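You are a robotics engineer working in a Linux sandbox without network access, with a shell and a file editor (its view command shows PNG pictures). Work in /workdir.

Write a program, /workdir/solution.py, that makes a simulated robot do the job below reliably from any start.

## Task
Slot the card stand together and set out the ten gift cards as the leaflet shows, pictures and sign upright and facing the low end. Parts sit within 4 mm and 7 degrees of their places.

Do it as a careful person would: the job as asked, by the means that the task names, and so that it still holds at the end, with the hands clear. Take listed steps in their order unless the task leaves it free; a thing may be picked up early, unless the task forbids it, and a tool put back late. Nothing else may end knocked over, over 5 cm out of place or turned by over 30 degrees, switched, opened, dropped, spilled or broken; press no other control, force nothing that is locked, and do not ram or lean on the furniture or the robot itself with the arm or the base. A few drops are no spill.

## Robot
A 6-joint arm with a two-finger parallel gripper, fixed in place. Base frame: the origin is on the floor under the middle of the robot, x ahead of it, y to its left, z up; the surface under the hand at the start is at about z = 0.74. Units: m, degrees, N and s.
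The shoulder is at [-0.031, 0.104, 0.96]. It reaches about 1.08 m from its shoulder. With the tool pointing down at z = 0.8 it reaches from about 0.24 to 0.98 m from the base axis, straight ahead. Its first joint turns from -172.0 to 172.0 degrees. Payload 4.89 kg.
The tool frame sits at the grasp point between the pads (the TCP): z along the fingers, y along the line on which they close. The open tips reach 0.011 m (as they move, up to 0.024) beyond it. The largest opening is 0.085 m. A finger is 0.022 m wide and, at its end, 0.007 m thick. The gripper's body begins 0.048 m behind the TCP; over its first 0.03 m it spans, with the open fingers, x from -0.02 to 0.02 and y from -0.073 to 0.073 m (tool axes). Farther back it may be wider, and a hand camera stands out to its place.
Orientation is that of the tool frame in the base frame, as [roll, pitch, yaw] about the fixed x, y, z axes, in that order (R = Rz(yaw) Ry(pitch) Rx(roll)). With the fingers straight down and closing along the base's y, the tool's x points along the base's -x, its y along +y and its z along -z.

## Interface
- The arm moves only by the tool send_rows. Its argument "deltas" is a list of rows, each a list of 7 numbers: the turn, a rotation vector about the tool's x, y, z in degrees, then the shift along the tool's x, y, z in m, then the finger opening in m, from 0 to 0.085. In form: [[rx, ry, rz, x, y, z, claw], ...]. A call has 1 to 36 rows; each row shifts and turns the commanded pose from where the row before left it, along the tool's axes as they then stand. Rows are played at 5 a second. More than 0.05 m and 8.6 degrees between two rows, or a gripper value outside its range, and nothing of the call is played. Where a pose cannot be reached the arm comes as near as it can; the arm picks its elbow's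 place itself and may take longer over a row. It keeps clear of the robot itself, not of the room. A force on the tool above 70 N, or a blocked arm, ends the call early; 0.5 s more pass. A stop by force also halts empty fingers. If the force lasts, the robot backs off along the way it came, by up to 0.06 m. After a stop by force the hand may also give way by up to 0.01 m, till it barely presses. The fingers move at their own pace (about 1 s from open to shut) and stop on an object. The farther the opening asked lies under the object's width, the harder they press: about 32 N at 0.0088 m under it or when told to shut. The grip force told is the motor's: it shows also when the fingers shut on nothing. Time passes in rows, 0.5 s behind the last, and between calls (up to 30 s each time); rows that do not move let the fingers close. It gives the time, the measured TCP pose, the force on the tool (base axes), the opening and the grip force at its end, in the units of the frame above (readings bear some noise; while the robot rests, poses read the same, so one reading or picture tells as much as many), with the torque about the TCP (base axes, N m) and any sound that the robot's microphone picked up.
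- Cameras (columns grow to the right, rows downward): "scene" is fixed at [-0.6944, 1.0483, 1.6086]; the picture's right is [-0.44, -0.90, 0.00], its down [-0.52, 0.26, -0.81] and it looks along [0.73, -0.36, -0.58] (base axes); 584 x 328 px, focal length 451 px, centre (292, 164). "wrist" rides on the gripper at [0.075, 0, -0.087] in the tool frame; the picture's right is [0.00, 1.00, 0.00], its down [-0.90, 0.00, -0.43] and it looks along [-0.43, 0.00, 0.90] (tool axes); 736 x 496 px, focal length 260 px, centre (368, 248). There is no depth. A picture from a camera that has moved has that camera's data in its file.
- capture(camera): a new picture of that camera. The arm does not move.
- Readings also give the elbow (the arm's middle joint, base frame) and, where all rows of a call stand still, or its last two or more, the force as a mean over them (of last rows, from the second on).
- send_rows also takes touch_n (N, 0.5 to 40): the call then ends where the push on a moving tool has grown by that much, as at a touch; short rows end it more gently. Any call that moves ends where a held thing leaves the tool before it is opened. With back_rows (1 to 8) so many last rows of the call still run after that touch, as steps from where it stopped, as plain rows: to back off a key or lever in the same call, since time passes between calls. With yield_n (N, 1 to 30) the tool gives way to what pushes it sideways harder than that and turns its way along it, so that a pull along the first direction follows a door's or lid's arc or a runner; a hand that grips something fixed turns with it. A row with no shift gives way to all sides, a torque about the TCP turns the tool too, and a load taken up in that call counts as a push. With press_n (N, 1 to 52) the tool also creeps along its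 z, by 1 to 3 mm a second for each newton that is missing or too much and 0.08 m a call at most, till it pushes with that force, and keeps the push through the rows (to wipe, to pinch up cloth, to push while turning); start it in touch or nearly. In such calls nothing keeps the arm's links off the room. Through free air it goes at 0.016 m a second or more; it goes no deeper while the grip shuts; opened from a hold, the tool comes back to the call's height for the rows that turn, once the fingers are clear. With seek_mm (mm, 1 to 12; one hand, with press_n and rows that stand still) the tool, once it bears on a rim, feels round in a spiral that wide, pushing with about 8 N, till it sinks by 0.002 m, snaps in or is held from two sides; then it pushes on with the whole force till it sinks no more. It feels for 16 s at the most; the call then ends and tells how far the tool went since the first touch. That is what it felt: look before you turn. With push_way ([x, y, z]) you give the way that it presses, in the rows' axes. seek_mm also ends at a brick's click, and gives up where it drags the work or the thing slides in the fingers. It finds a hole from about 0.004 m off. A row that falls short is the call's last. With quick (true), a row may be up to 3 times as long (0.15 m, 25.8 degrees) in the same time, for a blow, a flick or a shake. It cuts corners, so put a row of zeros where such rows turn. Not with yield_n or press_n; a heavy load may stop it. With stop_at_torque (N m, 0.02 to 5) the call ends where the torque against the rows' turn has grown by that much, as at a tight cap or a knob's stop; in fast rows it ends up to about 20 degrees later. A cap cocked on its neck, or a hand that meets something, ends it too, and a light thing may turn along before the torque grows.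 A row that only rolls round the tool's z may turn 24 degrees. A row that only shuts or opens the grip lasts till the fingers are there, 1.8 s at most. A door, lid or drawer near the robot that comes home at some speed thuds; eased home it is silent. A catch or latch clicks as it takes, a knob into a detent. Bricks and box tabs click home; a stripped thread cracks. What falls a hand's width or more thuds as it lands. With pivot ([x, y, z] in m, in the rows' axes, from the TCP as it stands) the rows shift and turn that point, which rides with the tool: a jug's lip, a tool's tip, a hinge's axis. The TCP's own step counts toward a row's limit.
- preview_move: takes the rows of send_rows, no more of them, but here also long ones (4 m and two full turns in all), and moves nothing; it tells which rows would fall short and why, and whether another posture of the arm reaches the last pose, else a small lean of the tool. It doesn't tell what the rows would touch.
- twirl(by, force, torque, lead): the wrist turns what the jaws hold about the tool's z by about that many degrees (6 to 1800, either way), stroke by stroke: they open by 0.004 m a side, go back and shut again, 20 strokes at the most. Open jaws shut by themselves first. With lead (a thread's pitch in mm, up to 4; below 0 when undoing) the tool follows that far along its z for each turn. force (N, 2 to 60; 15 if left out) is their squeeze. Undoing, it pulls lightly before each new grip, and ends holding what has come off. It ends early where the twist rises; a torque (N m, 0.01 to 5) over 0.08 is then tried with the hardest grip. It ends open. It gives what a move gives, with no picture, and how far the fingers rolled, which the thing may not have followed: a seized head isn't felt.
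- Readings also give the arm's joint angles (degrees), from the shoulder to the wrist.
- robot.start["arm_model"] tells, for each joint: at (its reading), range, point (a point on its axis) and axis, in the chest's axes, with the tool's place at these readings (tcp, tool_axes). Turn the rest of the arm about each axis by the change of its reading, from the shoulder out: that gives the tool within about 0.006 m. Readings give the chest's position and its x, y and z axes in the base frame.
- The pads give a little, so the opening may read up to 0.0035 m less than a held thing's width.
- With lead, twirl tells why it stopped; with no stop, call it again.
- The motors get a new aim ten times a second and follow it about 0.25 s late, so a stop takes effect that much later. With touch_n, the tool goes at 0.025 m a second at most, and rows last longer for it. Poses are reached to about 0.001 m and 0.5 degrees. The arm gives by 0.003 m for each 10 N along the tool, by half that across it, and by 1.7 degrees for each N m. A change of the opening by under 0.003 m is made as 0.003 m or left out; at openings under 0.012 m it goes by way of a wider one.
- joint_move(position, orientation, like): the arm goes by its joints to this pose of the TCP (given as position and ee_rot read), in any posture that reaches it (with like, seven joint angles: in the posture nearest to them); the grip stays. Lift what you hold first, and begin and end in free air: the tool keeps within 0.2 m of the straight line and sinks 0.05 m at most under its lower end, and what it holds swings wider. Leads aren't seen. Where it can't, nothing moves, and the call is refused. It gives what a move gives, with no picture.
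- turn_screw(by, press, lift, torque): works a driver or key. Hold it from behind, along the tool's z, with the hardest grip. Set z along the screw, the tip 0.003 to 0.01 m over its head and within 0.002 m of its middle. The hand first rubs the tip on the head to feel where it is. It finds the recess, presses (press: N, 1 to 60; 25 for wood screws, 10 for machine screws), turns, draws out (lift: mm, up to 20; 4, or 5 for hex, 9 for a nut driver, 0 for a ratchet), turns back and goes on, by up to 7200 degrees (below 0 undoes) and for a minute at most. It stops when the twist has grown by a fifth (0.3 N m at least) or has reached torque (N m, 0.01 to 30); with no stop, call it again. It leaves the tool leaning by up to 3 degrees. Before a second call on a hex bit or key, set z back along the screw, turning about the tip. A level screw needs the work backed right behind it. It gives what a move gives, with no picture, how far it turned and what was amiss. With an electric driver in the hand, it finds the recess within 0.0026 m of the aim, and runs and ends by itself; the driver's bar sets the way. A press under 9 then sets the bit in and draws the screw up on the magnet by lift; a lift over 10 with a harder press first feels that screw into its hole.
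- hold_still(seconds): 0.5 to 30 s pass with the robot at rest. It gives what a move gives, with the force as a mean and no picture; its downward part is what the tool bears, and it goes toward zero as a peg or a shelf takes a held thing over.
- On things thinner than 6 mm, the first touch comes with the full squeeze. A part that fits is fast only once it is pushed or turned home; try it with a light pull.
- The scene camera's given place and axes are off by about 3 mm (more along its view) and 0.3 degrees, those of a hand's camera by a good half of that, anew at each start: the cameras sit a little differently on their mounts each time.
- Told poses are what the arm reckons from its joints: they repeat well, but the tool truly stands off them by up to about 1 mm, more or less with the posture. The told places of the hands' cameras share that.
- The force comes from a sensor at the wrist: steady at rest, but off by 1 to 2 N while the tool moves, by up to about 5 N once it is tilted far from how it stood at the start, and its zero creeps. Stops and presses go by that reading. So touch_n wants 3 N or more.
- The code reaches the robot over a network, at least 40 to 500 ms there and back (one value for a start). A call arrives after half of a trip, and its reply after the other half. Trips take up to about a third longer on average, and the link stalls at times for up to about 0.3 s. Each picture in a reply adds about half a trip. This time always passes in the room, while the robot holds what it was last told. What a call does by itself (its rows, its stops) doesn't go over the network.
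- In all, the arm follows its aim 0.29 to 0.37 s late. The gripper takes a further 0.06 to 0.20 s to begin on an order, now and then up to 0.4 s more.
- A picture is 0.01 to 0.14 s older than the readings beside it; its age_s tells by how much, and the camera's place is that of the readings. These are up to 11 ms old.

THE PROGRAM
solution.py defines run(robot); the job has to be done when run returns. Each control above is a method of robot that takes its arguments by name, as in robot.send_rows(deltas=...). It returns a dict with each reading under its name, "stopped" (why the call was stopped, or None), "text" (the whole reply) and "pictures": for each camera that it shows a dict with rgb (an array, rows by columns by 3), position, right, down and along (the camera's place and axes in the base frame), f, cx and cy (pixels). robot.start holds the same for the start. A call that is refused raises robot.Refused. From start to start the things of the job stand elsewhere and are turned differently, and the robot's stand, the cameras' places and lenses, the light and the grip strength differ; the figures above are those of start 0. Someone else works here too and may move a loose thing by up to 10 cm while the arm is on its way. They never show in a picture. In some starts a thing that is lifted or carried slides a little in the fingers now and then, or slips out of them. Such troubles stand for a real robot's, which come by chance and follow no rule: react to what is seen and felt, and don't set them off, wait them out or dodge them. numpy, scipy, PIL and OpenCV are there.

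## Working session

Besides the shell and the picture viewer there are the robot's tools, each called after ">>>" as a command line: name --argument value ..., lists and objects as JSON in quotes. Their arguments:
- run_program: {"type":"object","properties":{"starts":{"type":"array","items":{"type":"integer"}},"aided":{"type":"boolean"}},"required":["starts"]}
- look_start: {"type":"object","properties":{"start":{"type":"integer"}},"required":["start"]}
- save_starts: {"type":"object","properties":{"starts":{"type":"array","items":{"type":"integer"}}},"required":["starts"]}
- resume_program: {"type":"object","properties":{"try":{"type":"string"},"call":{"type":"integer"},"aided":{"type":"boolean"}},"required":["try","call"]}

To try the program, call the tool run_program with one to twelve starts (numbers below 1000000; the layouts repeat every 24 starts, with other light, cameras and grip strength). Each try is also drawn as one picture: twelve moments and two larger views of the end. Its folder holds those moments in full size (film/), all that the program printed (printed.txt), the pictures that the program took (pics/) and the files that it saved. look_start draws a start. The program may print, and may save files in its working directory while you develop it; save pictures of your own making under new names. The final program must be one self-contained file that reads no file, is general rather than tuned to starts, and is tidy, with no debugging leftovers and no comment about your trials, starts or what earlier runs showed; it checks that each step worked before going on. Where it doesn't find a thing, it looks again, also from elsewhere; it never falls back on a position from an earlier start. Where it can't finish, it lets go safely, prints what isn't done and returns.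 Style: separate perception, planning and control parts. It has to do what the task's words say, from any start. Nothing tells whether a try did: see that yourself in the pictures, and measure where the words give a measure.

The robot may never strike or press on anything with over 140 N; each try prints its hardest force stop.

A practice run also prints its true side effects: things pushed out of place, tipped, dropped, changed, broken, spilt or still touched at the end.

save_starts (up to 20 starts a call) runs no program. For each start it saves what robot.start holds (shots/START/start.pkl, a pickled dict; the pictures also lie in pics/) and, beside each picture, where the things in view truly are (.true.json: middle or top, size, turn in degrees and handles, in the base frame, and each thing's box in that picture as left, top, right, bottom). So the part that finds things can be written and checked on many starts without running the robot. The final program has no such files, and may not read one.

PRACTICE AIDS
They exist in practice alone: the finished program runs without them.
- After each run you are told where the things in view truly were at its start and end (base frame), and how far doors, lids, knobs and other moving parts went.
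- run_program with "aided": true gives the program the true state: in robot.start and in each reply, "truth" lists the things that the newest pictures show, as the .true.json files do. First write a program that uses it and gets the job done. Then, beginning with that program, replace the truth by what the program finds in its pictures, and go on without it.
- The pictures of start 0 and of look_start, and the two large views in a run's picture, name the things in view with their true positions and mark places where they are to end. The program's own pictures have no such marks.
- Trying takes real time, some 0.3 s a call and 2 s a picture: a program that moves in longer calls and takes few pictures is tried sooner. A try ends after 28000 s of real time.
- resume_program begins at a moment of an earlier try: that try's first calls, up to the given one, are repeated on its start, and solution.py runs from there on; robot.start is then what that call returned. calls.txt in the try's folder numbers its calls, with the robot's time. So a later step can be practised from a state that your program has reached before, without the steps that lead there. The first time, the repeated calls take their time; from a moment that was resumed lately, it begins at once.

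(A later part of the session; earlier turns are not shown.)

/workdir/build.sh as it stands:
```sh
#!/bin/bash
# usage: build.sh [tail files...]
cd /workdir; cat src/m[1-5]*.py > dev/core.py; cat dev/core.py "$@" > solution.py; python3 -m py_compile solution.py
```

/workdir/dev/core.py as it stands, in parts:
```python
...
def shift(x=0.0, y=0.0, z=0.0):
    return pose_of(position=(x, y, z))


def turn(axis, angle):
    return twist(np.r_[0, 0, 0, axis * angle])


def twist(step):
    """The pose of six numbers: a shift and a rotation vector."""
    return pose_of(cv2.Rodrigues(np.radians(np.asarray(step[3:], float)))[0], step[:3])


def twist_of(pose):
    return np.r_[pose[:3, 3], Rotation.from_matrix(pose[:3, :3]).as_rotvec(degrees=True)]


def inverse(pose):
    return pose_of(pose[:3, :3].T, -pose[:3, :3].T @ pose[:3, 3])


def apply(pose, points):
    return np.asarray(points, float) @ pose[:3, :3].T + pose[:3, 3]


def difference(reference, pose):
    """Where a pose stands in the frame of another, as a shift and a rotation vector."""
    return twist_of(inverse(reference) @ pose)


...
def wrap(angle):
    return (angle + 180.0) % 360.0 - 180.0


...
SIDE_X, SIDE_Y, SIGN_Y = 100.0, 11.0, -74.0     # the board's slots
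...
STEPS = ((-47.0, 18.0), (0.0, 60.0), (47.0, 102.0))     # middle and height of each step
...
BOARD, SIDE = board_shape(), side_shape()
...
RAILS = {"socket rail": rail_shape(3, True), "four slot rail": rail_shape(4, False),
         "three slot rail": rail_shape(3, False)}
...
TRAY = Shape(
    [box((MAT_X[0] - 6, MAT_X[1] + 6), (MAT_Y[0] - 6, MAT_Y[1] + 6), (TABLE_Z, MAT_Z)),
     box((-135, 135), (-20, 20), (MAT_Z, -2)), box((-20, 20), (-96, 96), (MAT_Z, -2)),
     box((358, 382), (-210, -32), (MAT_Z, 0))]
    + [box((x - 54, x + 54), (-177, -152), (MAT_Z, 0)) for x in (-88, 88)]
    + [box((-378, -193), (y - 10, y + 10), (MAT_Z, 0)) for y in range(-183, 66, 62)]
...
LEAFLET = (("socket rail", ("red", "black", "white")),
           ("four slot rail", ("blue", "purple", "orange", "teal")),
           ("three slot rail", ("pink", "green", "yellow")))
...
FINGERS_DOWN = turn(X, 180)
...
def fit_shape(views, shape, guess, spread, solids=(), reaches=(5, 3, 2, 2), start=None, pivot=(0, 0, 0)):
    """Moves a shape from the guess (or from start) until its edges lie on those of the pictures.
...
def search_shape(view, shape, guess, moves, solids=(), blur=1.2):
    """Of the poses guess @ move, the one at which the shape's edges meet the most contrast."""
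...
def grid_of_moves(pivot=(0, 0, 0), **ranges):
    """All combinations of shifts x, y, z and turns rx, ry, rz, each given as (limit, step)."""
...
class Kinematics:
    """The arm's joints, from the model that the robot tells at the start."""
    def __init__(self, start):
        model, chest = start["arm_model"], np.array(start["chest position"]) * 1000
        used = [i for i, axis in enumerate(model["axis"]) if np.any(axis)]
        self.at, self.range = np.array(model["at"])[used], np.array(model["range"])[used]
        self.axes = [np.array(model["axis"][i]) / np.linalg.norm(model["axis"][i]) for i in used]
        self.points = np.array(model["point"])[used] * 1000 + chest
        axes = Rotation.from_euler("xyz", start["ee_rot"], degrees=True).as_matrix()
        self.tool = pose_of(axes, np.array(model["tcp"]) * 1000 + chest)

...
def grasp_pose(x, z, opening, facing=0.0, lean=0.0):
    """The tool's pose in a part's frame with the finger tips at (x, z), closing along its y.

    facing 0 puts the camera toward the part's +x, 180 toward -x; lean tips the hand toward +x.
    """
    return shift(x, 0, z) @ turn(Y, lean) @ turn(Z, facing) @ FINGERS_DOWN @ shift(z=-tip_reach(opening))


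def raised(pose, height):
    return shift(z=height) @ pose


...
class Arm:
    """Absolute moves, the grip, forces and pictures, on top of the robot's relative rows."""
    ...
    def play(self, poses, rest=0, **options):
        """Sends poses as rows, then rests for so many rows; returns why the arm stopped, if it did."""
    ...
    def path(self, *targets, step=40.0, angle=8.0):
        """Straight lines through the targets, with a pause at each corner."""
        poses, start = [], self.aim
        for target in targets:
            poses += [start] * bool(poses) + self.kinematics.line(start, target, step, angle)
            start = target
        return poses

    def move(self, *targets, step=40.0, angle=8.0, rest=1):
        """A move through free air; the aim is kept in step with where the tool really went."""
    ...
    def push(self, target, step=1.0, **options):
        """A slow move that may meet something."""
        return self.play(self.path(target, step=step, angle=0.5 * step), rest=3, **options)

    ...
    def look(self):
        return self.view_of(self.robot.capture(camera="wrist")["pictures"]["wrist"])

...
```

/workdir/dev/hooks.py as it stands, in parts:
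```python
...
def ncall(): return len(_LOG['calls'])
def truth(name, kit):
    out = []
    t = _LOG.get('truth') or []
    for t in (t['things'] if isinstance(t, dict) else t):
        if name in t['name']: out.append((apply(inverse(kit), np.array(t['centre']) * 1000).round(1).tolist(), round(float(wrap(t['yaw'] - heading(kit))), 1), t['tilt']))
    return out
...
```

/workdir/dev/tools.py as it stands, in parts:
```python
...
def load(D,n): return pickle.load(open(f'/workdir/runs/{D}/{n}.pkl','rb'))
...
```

>>> run_program --starts '[6]' --aided true

```text
start 6: the program ran to its end; ended at 136 s after 79 calls; force stops 0; side effects: none; picture: runs/009_start6/film.png
truly, at the start (base frame, m): stepped side middle [0.185, 0.564, 0.814], turned -135.0 degrees; stepped side middle [0.31, 0.44, 0.814], turned 45.0 degrees; three slot rail middle [0.503, 0.395, 0.765], turned 45.0 degrees; four slot rail middle [0.542, 0.356, 0.765], turned 45.0 degrees; socket rail middle [0.463, 0.435, 0.765], turned 45.0 degrees; pink gift card middle [0.131, 0.859, 0.802], turned -45.0 degrees; green gift card middle [0.114, 0.7, 0.802], turned -45.0 degrees; yellow gift card middle [0.174, 0.903, 0.802], turned -45.0 degrees; blue gift card middle [0.07, 0.656, 0.802], turned -45.0 degrees; purple gift card middle [0.087, 0.815, 0.802], turned -45.0 degrees; orange gift card middle [0.245, 0.832, 0.802], turned -45.0 degrees; teal gift card middle [-0.001, 0.727, 0.802], turned -45.0 degrees; red gift card middle [0.201, 0.788, 0.802], turned -45.0 degrees; black gift card middle [0.043, 0.771, 0.802], turned -45.0 degrees; white gift card middle [0.157, 0.744, 0.802], turned -45.0 degrees; stand sign middle [0.54, 0.271, 0.775], turned -135.0 degrees
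truly, at the end (base frame, m): stepped side middle [0.301, 0.697, 0.814], turned -45.0 degrees; stepped side middle [0.442, 0.555, 0.814], turned -45.0 degrees; three slot rail middle [0.503, 0.395, 0.765], turned 45.0 degrees; four slot rail middle [0.542, 0.356, 0.765], turned 45.0 degrees; socket rail middle [0.463, 0.435, 0.765], turned 45.0 degrees; pink gift card middle [0.131, 0.859, 0.802], turned -45.0 degrees; green gift card middle [0.114, 0.701, 0.802], turned -45.0 degrees; yellow gift card middle [0.175, 0.903, 0.802], turned -45.0 degrees; blue gift card middle [0.07, 0.657, 0.802], turned -45.0 degrees; purple gift card middle [0.087, 0.815, 0.802], turned -45.0 degrees; orange gift card middle [0.245, 0.832, 0.802], turned -45.0 degrees; teal gift card middle [-0.001, 0.728, 0.802], turned -45.0 degrees; red gift card middle [0.202, 0.788, 0.802], turned -45.0 degrees; black gift card middle [0.043, 0.771, 0.802], turned -45.0 degrees; white gift card middle [0.158, 0.745, 0.802], turned -45.0 degrees; stand sign middle [0.54, 0.271, 0.775], turned -135.0 degrees
.18  0.01] w 6.0
47 open: part [ 0.48 -0.27  0.96 -0.07 -0.29  0.04] aim [ 0.02  0.02 -1.04] F [ 0.14 -0.99 -0.2 ] T [0.11 0.03 0.01] w 20.0
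   fit#10 SIDE v[14] d=[ 0.11 -0.14  0.09  0.03 -0.16 -0.11] sup=0.94 n=126
[([-98.4, 11.3, 46.6], -0.1, 0), ([101.7, 10.4, 46.7], -0.1, 0)]
   fit#11 SIDE v[15] d=[-0.05  0.16 -0.07 -0.04  0.08  0.04] sup=0.97 n=126
[-100.34   11.29   -0.05    0.17    0.26   89.9 ]
   fit#12 SIDE v[16] d=[ 0.03 -0.02  0.08 -0.29 -0.01 -0.  ] sup=0.88 n=168
[-100.16   11.37    0.1     0.04   -0.01   89.86]
   fit#13 SIDE v[17] d=[ 0.45 -0.13 -0.01 -0.57  0.06 -0.22] sup=1.00 n=20
[-100.05   11.79    0.01   -0.23   -0.17   89.65]
   fit#14 SIDE v[18] d=[-0.02 -0.   -0.09 -0.06  0.14 -0.11] sup=0.95 n=106
[-100.18   11.32   -0.07    0.11    0.29   89.76]
   fit#15 SIDE v[15] d=[ 0.05  0.44 -0.5  -0.39  0.01  0.01] sup=0.93 n=168
[99.82 10.93 -0.19 -0.15 -0.39 89.9 ]
   fit#16 SIDE v[16] d=[ 0.22  0.65 -0.22  0.31 -0.03  0.24] sup=0.95 n=128
[99.61 11.1   0.09  0.44  0.13 90.13]
   fit#17 SIDE v[17] d=[ 0.51  0.75 -0.07  0.01  0.07  0.07] sup=0.96 n=99
[99.51 11.38  0.24  0.12 -0.03 89.96]
   fit#18 SIDE v[18] d=[ 0.18 -0.17  0.02  0.94  0.05  0.07] sup=0.81 n=21
[100.43  11.05   0.32   0.87   0.68  89.96]
0 [-0.11 -0.3   0.22  0.01 -0.26  0.05] [ 0.18 -0.19 -0.05]
0.15 [-0.11 -0.3   0.22  0.01 -0.26  0.05] [ 0.18 -0.19 -0.05]
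0.3 [-0.18 -0.23  0.22  0.51  0.04  0.05] [-0.39 -0.34 -0.05]
0.45 [-0.18 -0.23  0.22  0.41  0.04  0.05] [-0.32 -0.27 -0.05]
0.6 [-0.18 -0.23  0.22  0.41  0.04  0.05] [-0.32 -0.27 -0.05]
0.75 [-0.18 -0.23  0.22  0.41  0.04  0.05] [-0.32 -0.27 -0.05]
0.9 [-0.18 -0.09  0.22  0.91 -0.06  0.05] [-0.6  -0.69 -0.05]
1.05 [-0.11 -0.02  0.12  0.91 -0.06  0.05] [-0.6  -0.69 -0.05]
1.2 [-0.18 -0.09  0.12  0.91 -0.06  0.05] [-0.6  -0.69 -0.05]
0 [-0.18 -0.23  0.12  0.21  0.14  0.05] [-0.25 -0.05 -0.05]
0 [-0.25 -0.16  0.12  0.21  0.14  0.05] [-0.25 -0.05 -0.05]
0.15 [-0.25 -0.16  0.12  0.21  0.14  0.05] [-0.25 -0.05 -0.05]
0.3 [-0.18 -0.23  0.12  0.21  0.14  0.05] [-0.25 -0.05 -0.05]
0.45 [-0.32 -0.23  0.12 -0.09  0.54  0.05] [-0.32  0.44 -0.05]
0.6 [-0.32 -0.23  0.12 -0.09  0.54  0.05] [-0.32  0.44 -0.05]
0.75 [-0.32 -0.23  0.12 -0.09  0.54  0.05] [-0.32  0.44 -0.05]
0.9 [ 0.03 -0.02  0.32  0.01  1.04  0.05] [-0.74  0.72 -0.05]
1.05 [0.17 0.69 0.12 0.01 0.94 0.05] [-0.67  0.65 -0.05]
1.2 [0.17 0.69 0.12 0.01 0.94 0.05] [-0.67  0.65 -0.05]
0 [-0.11  0.12  0.12 -0.19  0.24  0.05] [-0.03  0.3  -0.05]
calls 79 views 19 real 106
```

```bash
cd /workdir && head -60 runs/009_start6/printed.txt
```

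```text
   fit#0 BOARD v[2] d=[-1.33 -0.09 -0.09 -0.01  0.01  0.25] sup=1.00 n=195
kit [362.65 619.52 767.36  -0.01   0.01 -44.94] mount [-0.2   0.01 -0.76  0.13 -0.26  0.1 ] 1.0 nominal [ 75.32   0.25 -87.37 -19.98 -20.01  88.41] [0.28 0.27 0.17 0.02 0.04 0.03]
   fit#1 SIDE v[7] d=[ 0.23  0.06  0.33 -0.07 -0.03 -0.06] sup=0.93 n=126
[([-86.5, -164.8, 46.6], -90.1, 0), ([89.5, -164.3, 46.6], 89.9, 0)]
14 pre: part [-0.27 -0.19 -0.26  0.11 -0.01 -0.16] aim [-0.06 -0.03 -0.01] F [-0.14  0.42  0.5 ] T [-0.08 -0.01  0.02] w 29.5
16 shut: part [-0.27  0.06 -0.26  0.21 -0.01 -0.16] aim [-0.06 -0.03 -0.01] F [-0.28  0.99  0.3 ] T [-0.04 -0.02  0.05] w 6.0
   fit#2 SIDE v[8] d=[-0.13  0.37  0.44  0.37  0.16 -0.02] sup=0.96 n=89
[([-86.5, -164.8, 61.6], -90.1, 0), ([89.5, -164.3, 46.6], 89.9, 0)] 6.0 35.6
   fit#3 SIDE v[9] d=[ 0.32 -0.21  0.27 -0.23 -0.74 -0.1 ] sup=0.95 n=87
[([-99.1, 10.6, 61.6], -0.1, 1), ([89.5, -164.3, 46.6], 89.9, 0)]
   fit#4 BOARD v[9] d=[ 0.16 -0.02 -0.04 -0.01  0.02 -0.02] sup=0.98 n=310
21 above: part [ 0.19 -0.06 10.33  0.01 -0.1  -0.06] aim [ 0.05 -0.01 10.45] F [ 0.21 -0.21  0.1 ] T [0.06 0.07 0.02] w 6.0
22 probe: part [ 0.12 -0.13  6.23  0.01 -0.1  -0.06] aim [-0.01 -0.02  6.45] F [-0.21 -0.21 -0.2 ] T [0.08 0.01 0.01] w 6.0
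23 z3: part [ 0.19  0.08  3.03  0.01 -0.1  -0.06] aim [-0.05 -0.03  3.05] F [-0.14  0.    0.1 ] T [ 0.04  0.06 -0.  ] w 6.0
24 z1: part [ 0.43 -0.21  1.74  0.01 -0.2  -0.06] aim [ 0.03 -0.04  1.05] F [-0.28  0.42  0.8 ] T [0.   0.03 0.02] w 6.0
25 z0: part [ 0.5  -0.21  1.55  0.01 -0.4  -0.06] aim [ 0.02 -0.04  0.05] F [-0.99  0.28  2.5 ] T [ 0.01 -0.1   0.01] w 6.0
26 z-1: part [ 0.32 -0.06  0.95  0.01 -0.5  -0.06] aim [ 0.01 -0.04 -0.95] F [-1.77  0.22  4.4 ] T [-0.01 -0.15  0.  ] w 6.0
27 open: part [ 0.35 -0.13  0.96  0.01 -0.6  -0.06] aim [ 0.01 -0.04 -0.95] F [-0.14  0.42  0.3 ] T [0.   0.04 0.01] w 20.0
   fit#5 SIDE v[10] d=[ 0.33  0.35  0.03  0.29 -0.03 -0.12] sup=0.98 n=124
[([-98.4, 11.3, 46.6], -0.1, 0), ([89.5, -164.3, 46.6], 89.9, 0)]
   fit#6 SIDE v[11] d=[-0.07 -0.57  0.19 -0.09  0.14 -0.03] sup=0.94 n=126
[([-98.4, 11.3, 46.6], -0.1, 0), ([89.5, -164.3, 46.6], 89.9, 0)]
34 pre: part [ 0.39 -0.1  -0.23 -0.01  0.01 -0.06] aim [ 0.07 -0.02  0.  ] F [-0.14  0.14  0.3 ] T [-0.01 -0.05  0.02] w 20.0
36 shut: part [ 0.28 -0.21 -0.23 -0.11  0.11 -0.06] aim [ 0.07 -0.02  0.  ] F [-0.07  0.21  0.3 ] T [-0.04 -0.02  0.01] w 6.0
   fit#7 SIDE v[12] d=[-0.78 -0.32  0.41 -0.28 -0.44 -0.48] sup=0.92 n=88
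[([-98.4, 11.3, 46.6], -0.1, 0), ([90.2, -165.0, 61.6], 89.9, 0)] 6.0 34.7
   fit#8 SIDE v[13] d=[-0.27  0.32  0.73  0.24 -0.15  0.28] sup=0.87 n=91
[([-98.4, 11.3, 46.6], -0.1, 0), ([101.0, 11.1, 61.7], 0.9, 0)]
   fit#9 BOARD v[13] d=[ 0.12 -0.23  0.25  0.01  0.02  0.  ] sup=0.92 n=262
41 above: part [ 0.41  0.43 10.35  0.33 -0.09  0.04] aim [ 0.06  0.06 10.46] F [-0.07  0.35  0.2 ] T [-0.04  0.01  0.02] w 6.0
42 probe: part [ 0.32 -0.06  6.35 -0.07  0.21  0.04] aim [-0.    0.02  6.46] F [ 0.14 -0.85 -0.7 ] T [0.05 0.02 0.02] w 6.0
43 z3: part [ 0.18 -0.2   3.15 -0.07  0.21  0.04] aim [-0.04  0.02  2.96] F [ 0.42 -0.71 -0.2 ] T [0.06 0.08 0.02] w 6.0
44 z1: part [ 0.31 -0.27  1.55 -0.07  0.01  0.04] aim [0.04 0.02 0.96] F [-0.28 -0.85  0.9 ] T [ 0.07 -0.03  0.01] w 6.0
45 z0: part [ 0.34 -0.34  1.35 -0.07 -0.09  0.04] aim [ 0.03  0.02 -0.04] F [-0.71 -0.85  2.5 ] T [ 0.07 -0.1   0.01] w 6.0
46 z-1: part [ 0.41 -0.34  1.06 -0.07 -0.29  0.04] aim [ 0.02  0.02 -1.04] F [-1.77 -0.92  4.3 ] T [ 0.08 -0.18  0.01] w 6.0
47 open: part [ 0.48 -0.27  0.96 -0.07 -0.29  0.04] aim [ 0.02  0.02 -1.04] F [ 0.14 -0.99 -0.2 ] T [0.11 0.03 0.01] w 20.0
   fit#10 SIDE v[14] d=[ 0.11 -0.14  0.09  0.03 -0.16 -0.11] sup=0.94 n=126
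[([-98.4, 11.3, 46.6], -0.1, 0), ([101.7, 10.4, 46.7], -0.1, 0)]
   fit#11 SIDE v[15] d=[-0.05  0.16 -0.07 -0.04  0.08  0.04] sup=0.97 n=126
[-100.34   11.29   -0.05    0.17    0.26   89.9 ]
   fit#12 SIDE v[16] d=[ 0.03 -0.02  0.08 -0.29 -0.01 -0.  ] sup=0.88 n=168
[-100.16   11.37    0.1     0.04   -0.01   89.86]
   fit#13 SIDE v[17] d=[ 0.45 -0.13 -0.01 -0.57  0.06 -0.22] sup=1.00 n=20
[-100.05   11.79    0.01   -0.23   -0.17   89.65]
   fit#14 SIDE v[18] d=[-0.02 -0.   -0.09 -0.06  0.14 -0.11] sup=0.95 n=106
[-100.18   11.32   -0.07    0.11    0.29   89.76]
   fit#15 SIDE v[15] d=[ 0.05  0.44 -0.5  -0.39  0.01  0.01] sup=0.93 n=168
[99.82 10.93 -0.19 -0.15 -0.39 89.9 ]
   fit#16 SIDE v[16] d=[ 0.22  0.65 -0.22  0.31 -0.03  0.24] sup=0.95 n=128
[99.61 11.1   0.09  0.44  0.13 90.13]
   fit#17 SIDE v[17] d=[ 0.51  0.75 -0.07  0.01  0.07  0.07] sup=0.96 n=99
[99.51 11.38  0.24  0.12 -0.03 89.96]
   fit#18 SIDE v[18] d=[ 0.18 -0.17  0.02  0.94  0.05  0.07] sup=0.81 n=21
[100.43  11.05   0.32   0.87   0.68  89.96]
0 [-0.11 -0.3   0.22  0.01 -0.26  0.05] [ 0.18 -0.19 -0.05]
0.15 [-0.11 -0.3   0.22  0.01 -0.26  0.05] [ 0.18 -0.19 -0.05]
0.3 [-0.18 -0.23  0.22  0.51  0.04  0.05] [-0.39 -0.34 -0.05]
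0.45 [-0.18 -0.23  0.22  0.41  0.04  0.05] [-0.32 -0.27 -0.05]
0.6 [-0.18 -0.23  0.22  0.41  0.04  0.05] [-0.32 -0.27 -0.05]
0.75 [-0.18 -0.23  0.22  0.41  0.04  0.05] [-0.32 -0.27 -0.05]
```

View /workdir/runs/009_start6/film.png

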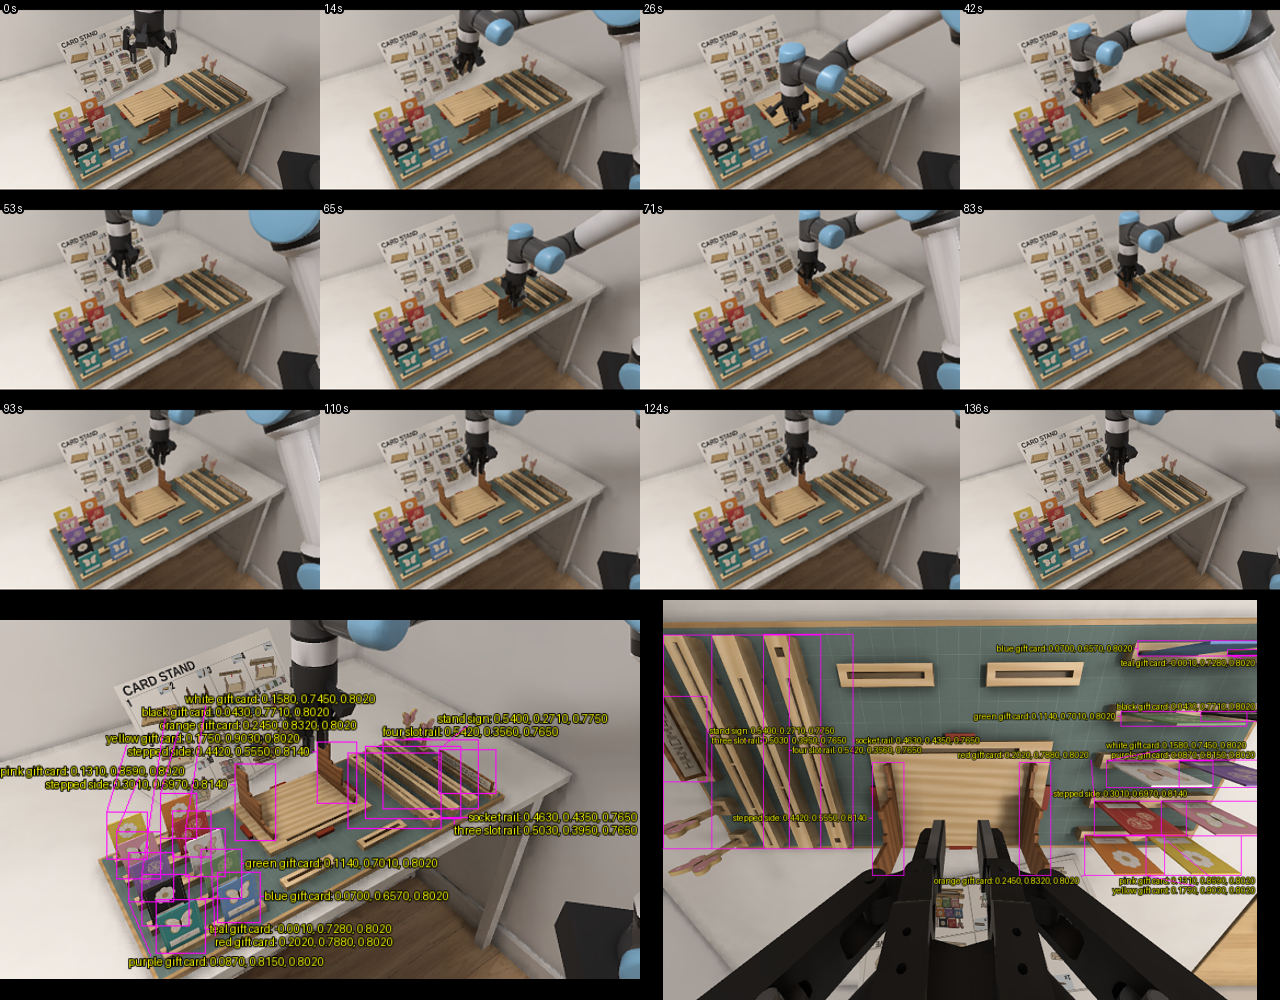

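```bash
cd /workdir && cat dev/t_tray.py dev/tools.py dev/mont.py; python3 - <<'E'
import sys,json,glob; sys.path.insert(0,'dev')
from core import *
np.set_printoptions(precision=1,suppress=True)
for s in range(24):
    th={}
    for f in glob.glob(f'shots/{s}/**/*.true.json',recursive=True)+glob.glob(f'shots/{s}/*.true.json'):
        j=json.load(open(f))
        for t in (j['things'] if isinstance(j,dict) else j): th[t['name']+str(np.round(t['centre'],2))]=t
    b=[t for t in th.values() if 'blue' in t['name']]
    if not b: print(s,'noblue'); continue
    b=b[0]; kit=shift(b['centre'][0]*1000,b['centre'][1]*1000,767)@turn(Z,b['yaw'])@shift(235.5,181.2)
    print(s,twist_of(kit)[[0,1,5]],[(t['name'][:5],*apply(inverse(kit),np.array(t['centre'])*1000).round().astype(int).tolist(),int(wrap(t['yaw']-b['yaw']))) for t in th.values() if 'rail' in t['name'] or 'sign' in t['name']])
E
```

```text
from core import *
import pickle,json,time
def truekit(s):
    for t in json.load(open(f'../shots/{s}/pics/000_scene.true.json'))['things']:
        if t['name']=='blue gift card': return shift(t['centre'][0]*1000,t['centre'][1]*1000,767)@turn(Z,t['yaw'])@shift(235.5,181.2,0)
for s in range(24):
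    d=pickle.load(open(f'../shots/{s}/start.pkl','rb'))
    tool=pose_of(Rotation.from_euler('xyz',d['ee_rot'],degrees=True).as_matrix(),np.array(d['position'])*1000)
    V=[View(d['pictures']['scene']),View(d['pictures']['wrist'],tool,85)]
    t=time.time(); out=[]
    for vs in (V,V[:1],V[1:]):
        k,sc=find_tray(vs); out.append((difference(truekit(s),k)[[0,1,5]].round(0).tolist(),round(float(sc),2)))
    print(s,out,white_of(V[0]),round(time.time()-t,1))
import pickle,cv2,numpy as np
from scipy.spatial.transform import Rotation as Rot
def load(D,n): return pickle.load(open(f'/workdir/runs/{D}/{n}.pkl','rb'))
def Rz(a): return Rot.from_euler('z',a,degrees=True).as_matrix()
O0=np.array([0.0343,0.692,0]); R0=Rz(-45)
def camF(p,O=O0,R=R0):
    "camera in tray frame, mm"
    C=R.T@(np.array(p['position'])-O)*1000
    M=R.T@np.stack([p['right'],p['down'],p['along']],1)
    return C,M
def proj(p,P,cam=None):
    C,M=cam or camF(p); q=(P-C)@M
    return np.stack([p['f']*q[...,0]/q[...,2]+p['cx'],p['f']*q[...,1]/q[...,2]+p['cy']],-1)
def ortho(p,o,u,v,ur,vr,s=6,cam=None,grid=10,gain=1.2):
    U,V=np.meshgrid(np.arange(ur[0],ur[1],1/s),np.arange(vr[1],vr[0],-1/s))
    P=np.array(o,float)+U[...,None]*np.array(u)+V[...,None]*np.array(v)
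    q=(proj(p,P,cam)-0.5).astype(np.float32)
    im=cv2.convertScaleAbs(cv2.remap(p['rgb'][...,::-1].copy(),q[...,0],q[...,1],cv2.INTER_CUBIC),alpha=gain)
    if grid:
        ov=im.copy()
        for a in range(int(np.ceil(ur[0]/grid))*grid,int(ur[1]),grid):
            x=int((a-ur[0])*s); cv2.line(ov,(x,0),(x,im.shape[0]),(255,255,0),1); cv2.putText(im,str(a),(x+2,12),0,0.4,(0,0,255),1);cv2.putText(ov,str(a),(x+2,12),0,0.4,(0,0,255),1)
        for a in range(int(np.ceil(vr[0]/grid))*grid,int(vr[1]),grid):
            y=int((vr[1]-a)*s); cv2.line(ov,(0,y),(im.shape[1],y),(255,255,0),1); cv2.putText(im,str(a),(2,y-2),0,0.4,(0,0,255),1);cv2.putText(ov,str(a),(2,y-2),0,0.4,(0,0,255),1)
        im=cv2.addWeighted(im,0.7,ov,0.3,0)
    return im
import pickle,cv2,numpy as np,sys
D=sys.argv[1]; names=sys.argv[2].split(','); cols=int(sys.argv[3]) if len(sys.argv)>3 else 3
sc=float(sys.argv[4]) if len(sys.argv)>4 else 1
ims=[]
for n in names:
    im=pickle.load(open(f'{D}/{n}.pkl','rb'))['rgb'][...,::-1].copy()
    if sc!=1: im=cv2.resize(im,None,fx=sc,fy=sc,interpolation=cv2.INTER_AREA if sc<1 else cv2.INTER_CUBIC)
    cv2.putText(im,n,(5,25),0,0.8,(0,0,255),2); ims.append(im)
while len(ims)%cols: ims.append(ims[0]*0)
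cv2.imwrite('/workdir/view/m.png',np.vstack([np.hstack(ims[i:i+cols]) for i in range(0,len(ims),cols)]))
0 [328.7 653.6 -45. ] [('three', 255, -60, -2, 90), ('four ', 312, -60, -2, 90), ('socke', 200, -60, -2, 90), ('stand', 370, -122, 8, -90)]
1 [399.7 653.6 -45. ] [('three', 255, -60, -2, 90), ('four ', 312, -60, -2, 90), ('socke', 200, -60, -2, 90), ('stand', 370, -122, 8, -90)]
2 [364.7 617.6 -45. ] [('three', 255, -60, -2, 90), ('four ', 310, -60, -2, 90), ('socke', 199, -60, -2, 90), ('stand', 369, -121, 8, -90)]
3 [470.7 653.6 -45. ] [('three', 255, -60, -2, 90), ('four ', 311, -60, -2, 90), ('socke', 199, -60, -2, 90), ('stand', 370, -122, 8, -90)]
4 [694.2 329.5 -90. ] [('three', 256, -59, -2, 90), ('four ', 308, 4, -2, -85), ('socke', 199, -59, -2, 90), ('stand', 370, -121, 8, -90)]
5 [293.7 688.6 -45. ] [('three', 255, -60, -2, 90), ('four ', 312, -60, -2, 90), ('socke', 199, -60, -2, 90), ('stand', 369, -121, 8, -90)]
6 [364.7 617.6 -45. ] [('three', 255, -60, -2, 90), ('four ', 310, -60, -2, 90), ('socke', 199, -60, -2, 90), ('stand', 369, -121, 8, -90)]
7 [434.7 617.6 -45. ] [('three', 255, -60, -2, 90), ('four ', 311, -59, -2, 90), ('socke', 199, -59, -2, 90), ('stand', 369, -121, 8, -90)]
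8 [293.7 688.6 -45. ] [('three', 255, -60, -2, 90), ('four ', 312, -60, -2, 90), ('socke', 199, -60, -2, 90), ('stand', 369, -121, 8, -90)]
9 [399.7 582.6 -45. ] [('three', 255, -60, -2, 90), ('four ', 312, -60, -2, 90), ('socke', 199, -59, -2, 90), ('stand', 370, -122, 8, -90)]
10 [328.7 653.6 -45. ] [('three', 255, -60, -2, 90), ('four ', 312, -60, -2, 90), ('socke', 200, -60, -2, 90), ('stand', 370, -122, 8, -90)]
11 [364.7 688.6 -45. ] [('three', 255, -60, -2, 90), ('four ', 311, -60, -2, 90), ('socke', 199, -60, -2, 90), ('stand', 369, -121, 8, -90)]
12 [470.7 653.6 -45. ] [('three', 255, -60, -2, 90), ('four ', 311, -60, -2, 90), ('socke', 199, -60, -2, 90), ('stand', 370, -122, 8, -90)]
13 [293.7 688.6 -45. ] [('three', 255, -60, -2, 90), ('four ', 312, -60, -2, 90), ('socke', 199, -60, -2, 90), ('stand', 369, -121, 8, -90)]
14 [364.7 688.6 -45. ] [('three', 255, -60, -2, 90), ('four ', 311, -60, -2, 90), ('socke', 199, -60, -2, 90), ('stand', 369, -121, 8, -90)]
15 [364.7 688.6 -45. ] [('three', 255, -60, -2, 90), ('four ', 311, -60, -2, 90), ('socke', 199, -60, -2, 90), ('stand', 369, -121, 8, -90)]
16 [293.7 618.6 -45. ] [('three', 256, -60, -2, 90), ('four ', 312, -60, -2, 90), ('socke', 207, -89, -2, -93), ('stand', 370, -122, 8, -90)]
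17 [645.2 329.5 -90. ] [('three', 256, -60, -2, 90), ('four ', 312, -60, -2, 90), ('socke', 4, -135, -2, -179), ('stand', 370, -122, 8, -90)]
18 [293.7 688.6 -45. ] [('three', 30, -200, -2, -2), ('four ', 312, -60, -2, 90), ('socke', 199, -60, -2, 90), ('stand', 369, -121, 8, -90)]
19 [644.2 279.5 -90. ] [('three', 255, -59, -2, 90), ('four ', 312, -59, -2, 90), ('socke', 200, -59, -2, 90), ('stand', 370, -121, 8, -90)]
20 [694.2 329.5 -90. ] [('three', 256, -59, -2, 90), ('four ', 312, -59, -2, 90), ('socke', 199, -59, -2, 90), ('stand', 370, -121, 8, -90)]
21 [293.7 688.6 -45. ] [('three', 255, -60, -2, 90), ('four ', 312, -60, -2, 90), ('socke', 199, -60, -2, 90), ('stand', 369, -121, 8, -90)]
22 [293.7 618.6 -45. ] [('three', 256, -60, -2, 90), ('four ', 312, -60, -2, 90), ('socke', 205, -97, -2, -95), ('stand', 370, -122, 8, -90)]
23 [328.7 653.6 -45. ] [('three', 255, -60, -2, 90), ('four ', 312, -60, -2, 90), ('socke', 200, -60, -2, 90), ('stand', 370, -122, 8, -90)]
```

```bash
cd /workdir && python3 dev/mont.py runs/005_start0 $(python3 -c "print(','.join(f'v{i:02d}' for i in range(39)))") 7 0.36; cat dev/ba.py | head -50; cat dev/fit2.py; ls runs/005_start0 dev
```

```text
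from tools import *
from scipy.optimize import least_squares
from scipy.ndimage import map_coordinates, gaussian_filter1d
def rect(cx,cy,z,lx,ly):
    c=[(cx-lx/2,cy-ly/2,z),(cx+lx/2,cy-ly/2,z),(cx+lx/2,cy+ly/2,z),(cx-lx/2,cy+ly/2,z)]
    return [(c[i],c[(i+1)%4]) for i in range(4)]
def occluded(C,P,boxes):
    out=np.zeros(len(P),bool)
    d=P-C
    for lo,hi in boxes:
        lo=np.array(lo)+0.15;hi=np.array(hi)-0.15
        with np.errstate(divide='ignore',invalid='ignore'):
            t0=(lo-C)/d;t1=(hi-C)/d
        a=np.minimum(t0,t1).max(1);b=np.maximum(t0,t1).min(1)
        out|=(a<b)&(a<1)&(b>0)
    return out
def camE(p,e):
    C,M=camF(p); return C+M@e[:3], M@Rot.from_rotvec(np.radians(e[3:6])).as_matrix()
def gmask():
    m=np.zeros((496,736),np.uint8)
    L=np.array([(0,480),(85,375),(125,365),(180,365),(205,325),(245,283),(280,283),(282,345),(250,400),(250,440),(298,420),(368,420),(368,496),(0,496)])
    cv2.fillPoly(m,[L],1); L[:,0]=736-L[:,0]; cv2.fillPoly(m,[L],1); return m
GM=gmask()
def measure(p,cam,A,B,boxes,rng,pol,step=7):
    "returns (edge idx, t, pixel, normal)"
    a=proj(p,A,cam);b=proj(p,B,cam); C,M=cam
    I=[];T=[]
    for i in range(len(A)):
        if ((A[i]-C)@M)[2]<20 or ((B[i]-C)@M)[2]<20: continue
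        L=np.linalg.norm(a[i]-b[i])
        if L<5: continue
        n=max(1,int((L-5)/step)); m=2.5/L
        I+=[i]*n;T+=list(m+(1-2*m)*(np.arange(n)+.5)/n)
    if not I: return None
    I=np.array(I);T=np.array(T);P=A[I]+(B[I]-A[I])*T[:,None];q=proj(p,P,cam)
    ok=(q[:,0]>8)&(q[:,0]<728)&(q[:,1]>8)&(q[:,1]<488)&~occluded(C,P,boxes)
    ok[ok]&=GM[q[ok,1].astype(int),q[ok,0].astype(int)]==0
    I,T,q=I[ok],T[ok],q[ok]
    if not len(I): return None
    t=b[I]-a[I];t/=np.linalg.norm(t,axis=1)[:,None];n=np.stack([t[:,1],-t[:,0]],1)
    s=np.arange(-rng-2,rng+2.01,.25)
    X=q[:,None,None]+n[:,None,None]*s[None,:,None,None]+t[:,None,None]*np.array([-1,0,1.])[None,None,:,None]-.5
    im=p['rgb'].astype(np.float32)
    pr=np.stack([map_coordinates(im[...,c],[X[...,1],X[...,0]],order=1,mode='nearest').mean(2) for c in range(3)],-1)
    g=gaussian_filter1d(pr,2.5,axis=1,order=1)*4
    G=np.linalg.norm(g,axis=2)
    sg=pol[I][:,None]; G=np.where((sg==0)|(sg*g[...,0]>0),G,0)
    pk=(G[:,1:-1]>=G[:,:-2])&(G[:,1:-1]>G[:,2:])&(np.abs(s[1:-1])<=rng)
    sc=np.where(pk,G[:,1:-1]*np.exp(-.5*(s[1:-1]/rng)**2),0);k=sc.argmax(1)+1;r=np.arange(len(k))
    den=G[r,k-1]-2*G[r,k]+G[r,k+1];off=s[k]+.125*(G[r,k-1]-G[r,k+1])/np.where(den<0,den,-1)
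from ba import *
e=np.array([0.287,-0.299,2.137,0.134,-0.02,-0.049])
def side_poly(g):
    # u: + toward the high end, v: above shoulder
    L=g('L');s=g('s');n=g('n');d=g('d');h1,h2,h3=g('h1'),g('h2'),g('h3');c=g('c');t=g('t')
    P=[(-t,-10),(t,-10),(t,0),(L,0),(L,h3),(c+n,h3),(c+n,h3-d),(c-n,h3-d),(c-n,h3),(s,h3),(s,h2),(n,h2),(n,h2-d),(-n,h2-d),(-n,h2),(-s,h2),(-s,h1),(-c+n,h1),(-c+n,h1-d),(-c-n,h1-d),(-c-n,h1),(-L,h1),(-L,0),(-t,0)]
    return np.array(P)
def inside(poly,uv):
    return np.array([cv2.pointPolygonTest(poly.astype(np.float32),(float(a),float(b)),False)>0 for a,b in uv])
def model(x):
    g=x.get;E=[];P=side_poly(g)
    for k,sg in(('a',1),('b',-1)):
        R=Rot.from_euler('x',-g(k+'t'),degrees=True).as_matrix()
        Q=np.c_[sg*P[:,0],np.full(len(P),-3.),P[:,1]]@R.T+[g(k+'x'),g(k+'y'),g('z')]
        for i in range(3-1,len(P)-1): E.append(((Q[i],Q[i+1]),0))
    return pack(E,[])
x0=dict(L=70,s=23,n=12.5,d=6,h1=20,h2=61,h3=100,c=46.5,t=45,ax=147.5,ay=18,at=10,bx=323.5,by=18,bt=10,z=769)
D='005_start0'
V=[load(D,f'v{i:02d}') for i in (28,29,27,30,31)]
x,e,dv=adjust(V,model,x0,[k for k in x0 if k not in('t','L')],e,free_e=False,rngs=(6,4,3,2,2))
A,B,_,_=model(x)
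cv2.imwrite('../view/a.png',np.vstack([draw(p,camE(p,e),A,B,3,crop=(130,90,730,390)) for p in V[:2]]))
dev:
ba.py
core.py
exp1.py
fit1.py
fit2.py
fit3.py
hooks.py
leafpos.py
lib0.py
mont.py
plot.py
t_tray.py
tools.py

runs/005_start0:
calls.txt
film
film.png
pics
printed.txt
solution.py
v00.pkl
v01.pkl
v02.pkl
v03.pkl
v04.pkl
v05.pkl
v06.pkl
v07.pkl
v08.pkl
v09.pkl
v10.pkl
v11.pkl
v12.pkl
v13.pkl
v14.pkl
v15.pkl
v16.pkl
v17.pkl
v18.pkl
v19.pkl
v20.pkl
v21.pkl
v22.pkl
v23.pkl
v24.pkl
v25.pkl
v26.pkl
v27.pkl
v28.pkl
v29.pkl
v30.pkl
v31.pkl
v32.pkl
v33.pkl
v34.pkl
v35.pkl
v36.pkl
v37.pkl
v38.pkl
```

View /workdir/view/m.png

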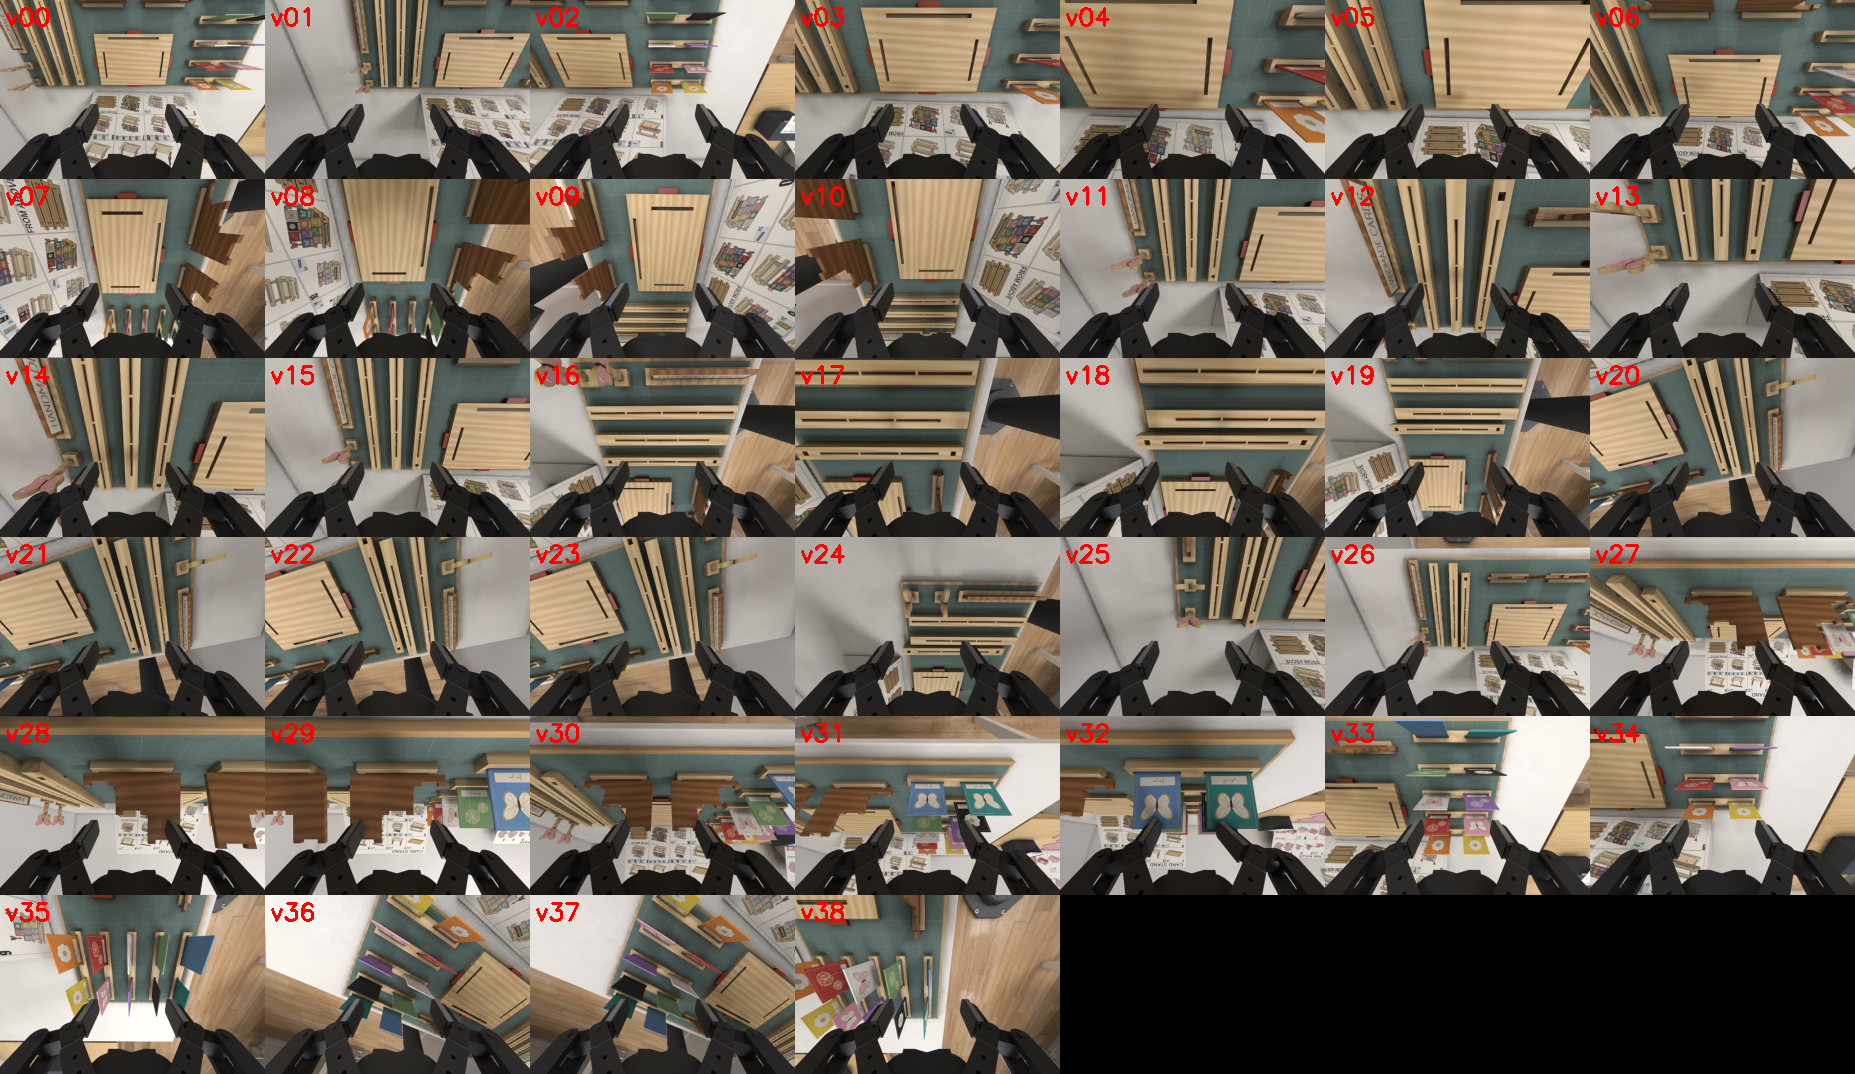

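```bash
cd /workdir && python3 - <<'E'
import pickle
d=pickle.load(open('shots/6/start.pkl','rb'))
import numpy as np
st={k:(np.array(v).tolist() if k!='arm_model' else v) for k,v in d.items() if k in('arm_model','chest position','ee_rot')}
open('dev/start6.py','w').write('START6='+repr(st)+'\n')
print(st)
E
cat > dev/exp2.py <<'E'

def hand_at(kit,x,y,z,facing=-90,tilt=0): return kit@shift(x,y,z)@turn(Z,facing)@FINGERS_DOWN@turn(Y,tilt)
def resume6(robot):
    print(robot.start.keys())
    now=robot.start; robot.start={**now,**START6}; k=Kinematics(robot.start)
    robot.start={**START6,**now}
    arm=Arm(robot); arm.kinematics=k
    arm.mount_error=twist([-0.2,0.01,-0.76,0.13,-0.26,0.1]); arm.mounts=[np.array([75.32,0.25,-87.37,-19.98,-20.01,88.41])]*8
    return arm,twist([362.65,619.52,767.36,-0.01,0.01,-44.94])
def run(robot):
    arm,kit=resume6(robot)
    things={'tray':(kit,TRAY.boxes),'board':(kit,BOARD.boxes)}
    def state(tag,grip,seat,f0=0):
        print(f'{ncall()} {tag}: part',difference(seat,arm.pose@grip),'aim',difference(seat,arm.aim@grip)[:3],'F',seat[:3,:3].T@(arm.force-f0),'T',seat[:3,:3].T@arm.torque,'w',round(arm.opening,1))
    arm.claw=40
    arm.move(hand_at(kit,0,-60,200),rest=2)
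    sides=[kit@shift(-100.2,11.35)@turn(Z,89.86),kit@shift(99.65,11.1)@turn(Z,90)]
    for i,s in enumerate(sides): things[f's{i}']=(s,SIDE.boxes)
    rails={n:kit@shift(x,-59,8)@turn(Z,90) for n,x in (('socket rail',200),('three slot rail',256),('four slot rail',312))}
    for (name,_),(u,h),depth,tilt in zip(LEAFLET,STEPS[::-1],(12,7,7),(0,4,4)):
        shape=RAILS[name]; pose=rails[name]
        g=grasp_pose(0,-depth,24,180)
        arm.claw=36
        arm.move(raised(arm.aim,200-difference(kit,arm.aim)[2]),raised(pose@g,160),raised(pose@g,45),rest=2); v=arm.look()
        pose=search_shape(v,shape,pose,grid_of_moves(x=(30,2),y=(30,2),rz=(6,1.5)))
        f=fit_shape([v],shape,pose,(5,5,.3,.2,.05,2),things.values()); pose=f.pose; print(truth(name,kit),difference(kit,pose))
        arm.move(pose@g,step=15); state('pre',inverse(g),pose)
        arm.grip(0); arm.play([],rest=2); state('shut',inverse(g),pose); f0=arm.force.copy()
        grip=inverse(g)@shift(*(difference(inverse(g),inverse(arm.pose)@pose)[:3]*(1,0,1)))
        arm.move(raised(arm.aim,25),step=6,rest=3); v=arm.look(); print('weight',arm.force-f0)
        f=fit_shape([v],shape,v.tool@grip,(2,.5,2,.5,1,.5),things.values()); grip=inverse(v.tool)@f.pose
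        seat=kit@shift(0,SIDE_Y+u,h+9)@turn(Z,180)
        arm.move(raised(arm.aim,120),raised(seat@inverse(grip),150-h),raised(seat@inverse(grip),20),rest=2); v=arm.look()
        f=fit_shape([v],shape,v.tool@grip,(2,.5,2,.5,1,.5),things.values()); grip=inverse(v.tool)@f.pose
        others=[(f.pose,shape.boxes)]+[s for k,s in things.items() if k[0]!='s' or len(k)>2]
        S=[fit_shape([v],SIDE,s,(.4,.3,.2,.5,.05,.1),others).pose for s in sides]
        N=np.array([apply(s,(u,0,h)) for s in S]); print('notches',apply(inverse(kit),N))
        d=N[0]-N[1]
        seat=shift(*N.mean(0)[:2],kit[2,3]+h+9)@turn(Z,np.degrees(np.arctan2(d[1],d[0])))
        lean=shift(z=-15)@turn(X,-tilt)@shift(z=15)
        arm.move(raised(seat@lean@inverse(grip),14),step=3,rest=3); state('above',grip,seat); f0=arm.force.copy()
        for dx,dy in ((0,0),(.5,0),(-.5,0),(0,.5),(0,-.5),(.5,.5),(-.5,-.5),(.5,-.5),(-.5,.5)):
            s2=seat@shift(dx,dy,0)@lean
            if dx or dy: arm.push(raised(s2@inverse(grip),14),step=3); state('retry',grip,seat,f0)
            for z in (9,7,5,3,1,0,-1):
                arm.push(raised(s2@inverse(grip),z)); state(f'z{z}',grip,seat,f0)
                if (arm.force-f0)[2]>4: break
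            if z<=1: break
        arm.grip(29); state('open',grip,seat,f0)
        arm.move(raised(arm.aim,32),step=8,rest=2); v=arm.look()
        f=fit_shape([v],shape,seat,(2,2,3,2,2,1),things.values()); print(truth(name,kit),truth('side',kit))
        things[name]=(f.pose,shape.boxes)
        if z>1: break
    arm.claw=85
    arm.move(raised(arm.aim,220-difference(kit,arm.aim)[2]))
    arm.move(hand_at(kit,0,-60,200),hand_at(kit,0,-70,150,-90,-35),rest=2); arm.look()
    arm.move(hand_at(kit,0,-60,220),hand_at(kit,368,-30,200),hand_at(kit,368,-25,110,-90,-35),rest=2); arm.look()
    arm.move(hand_at(kit,368,-15,85,-90,-50),rest=2); arm.look()
    arm.move(hand_at(kit,368,11,150),hand_at(kit,368,11,120,0),rest=2); arm.look()
    arm.move(hand_at(kit,368,11,120,180),rest=2); arm.look()
    arm.move(hand_at(kit,368,11,200,180),rest=2)
E
python3 - <<'E'
import sys; sys.path.insert(0,'/workdir/dev')
from core import *
np.set_printoptions(precision=2,suppress=True)
T=turn(Z,-90)@FINGERS_DOWN@turn(Y,-35); print(T[:3,:3])
T=turn(Z,-90)@FINGERS_DOWN@turn(Y,35); print(T[:3,:3])
E
```

```text
{'ee_rot': [179.9, 0.0, -179.8], 'chest position': [0.0001, -0.0, 0.96], 'arm_model': {'at': [65.22, 10.45, 0.0, 87.2, 97.76, 89.94, 65.03], 'range': [[-170.0, 170.0], [-95.0, 112.0], [0.0, 0.0], [2.0, 164.0], [-66.0, 273.0], [-170.0, 170.0], [-175.0, 175.0]], 'point': [[0.06, 0.0, 0.0], [-0.0653, 0.0578, 0.0], [-0.0653, 0.0578, 0.0], [0.086, 0.0729, 0.4179], [0.2488, 0.4257, 0.3657], [0.1335, 0.4789, 0.3657], [0.1754, 0.5699, 0.2659]], 'axis': [[0.0, 0.0, 1.0], [-0.9079, 0.4191, 0.0], [0.0, 0.0, 0.0], [-0.9079, 0.4191, 0.0], [0.9079, -0.4191, 0.0], [-0.4191, -0.9079, -0.0019], [-0.0002, 0.0022, -1.0]], 'slides': [False, False, False, False, False, False, False], 'tcp': [0.1753, 0.5702,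 0.1239], 'tool_axes': [[-1.0, -0.0033, 0.0002], [-0.0033, 1.0, 0.0022], [-0.0002, 0.0022, -1.0]]}}
[[-0.   -1.   -0.  ]
 [-0.82 -0.    0.57]
 [-0.57  0.   -0.82]]
[[ 0.   -1.   -0.  ]
 [-0.82 -0.   -0.57]
 [ 0.57  0.   -0.82]]
```

```bash
cd /workdir && ./build.sh dev/start6.py dev/exp2.py dev/hooks.py && tail -4 runs/009_start6/calls.txt | cut -c1-200
```

```text
76 131.4 s send_rows
77 132.8 s send_rows
78 134.2 s send_rows
79 135.7 s send_rows
```

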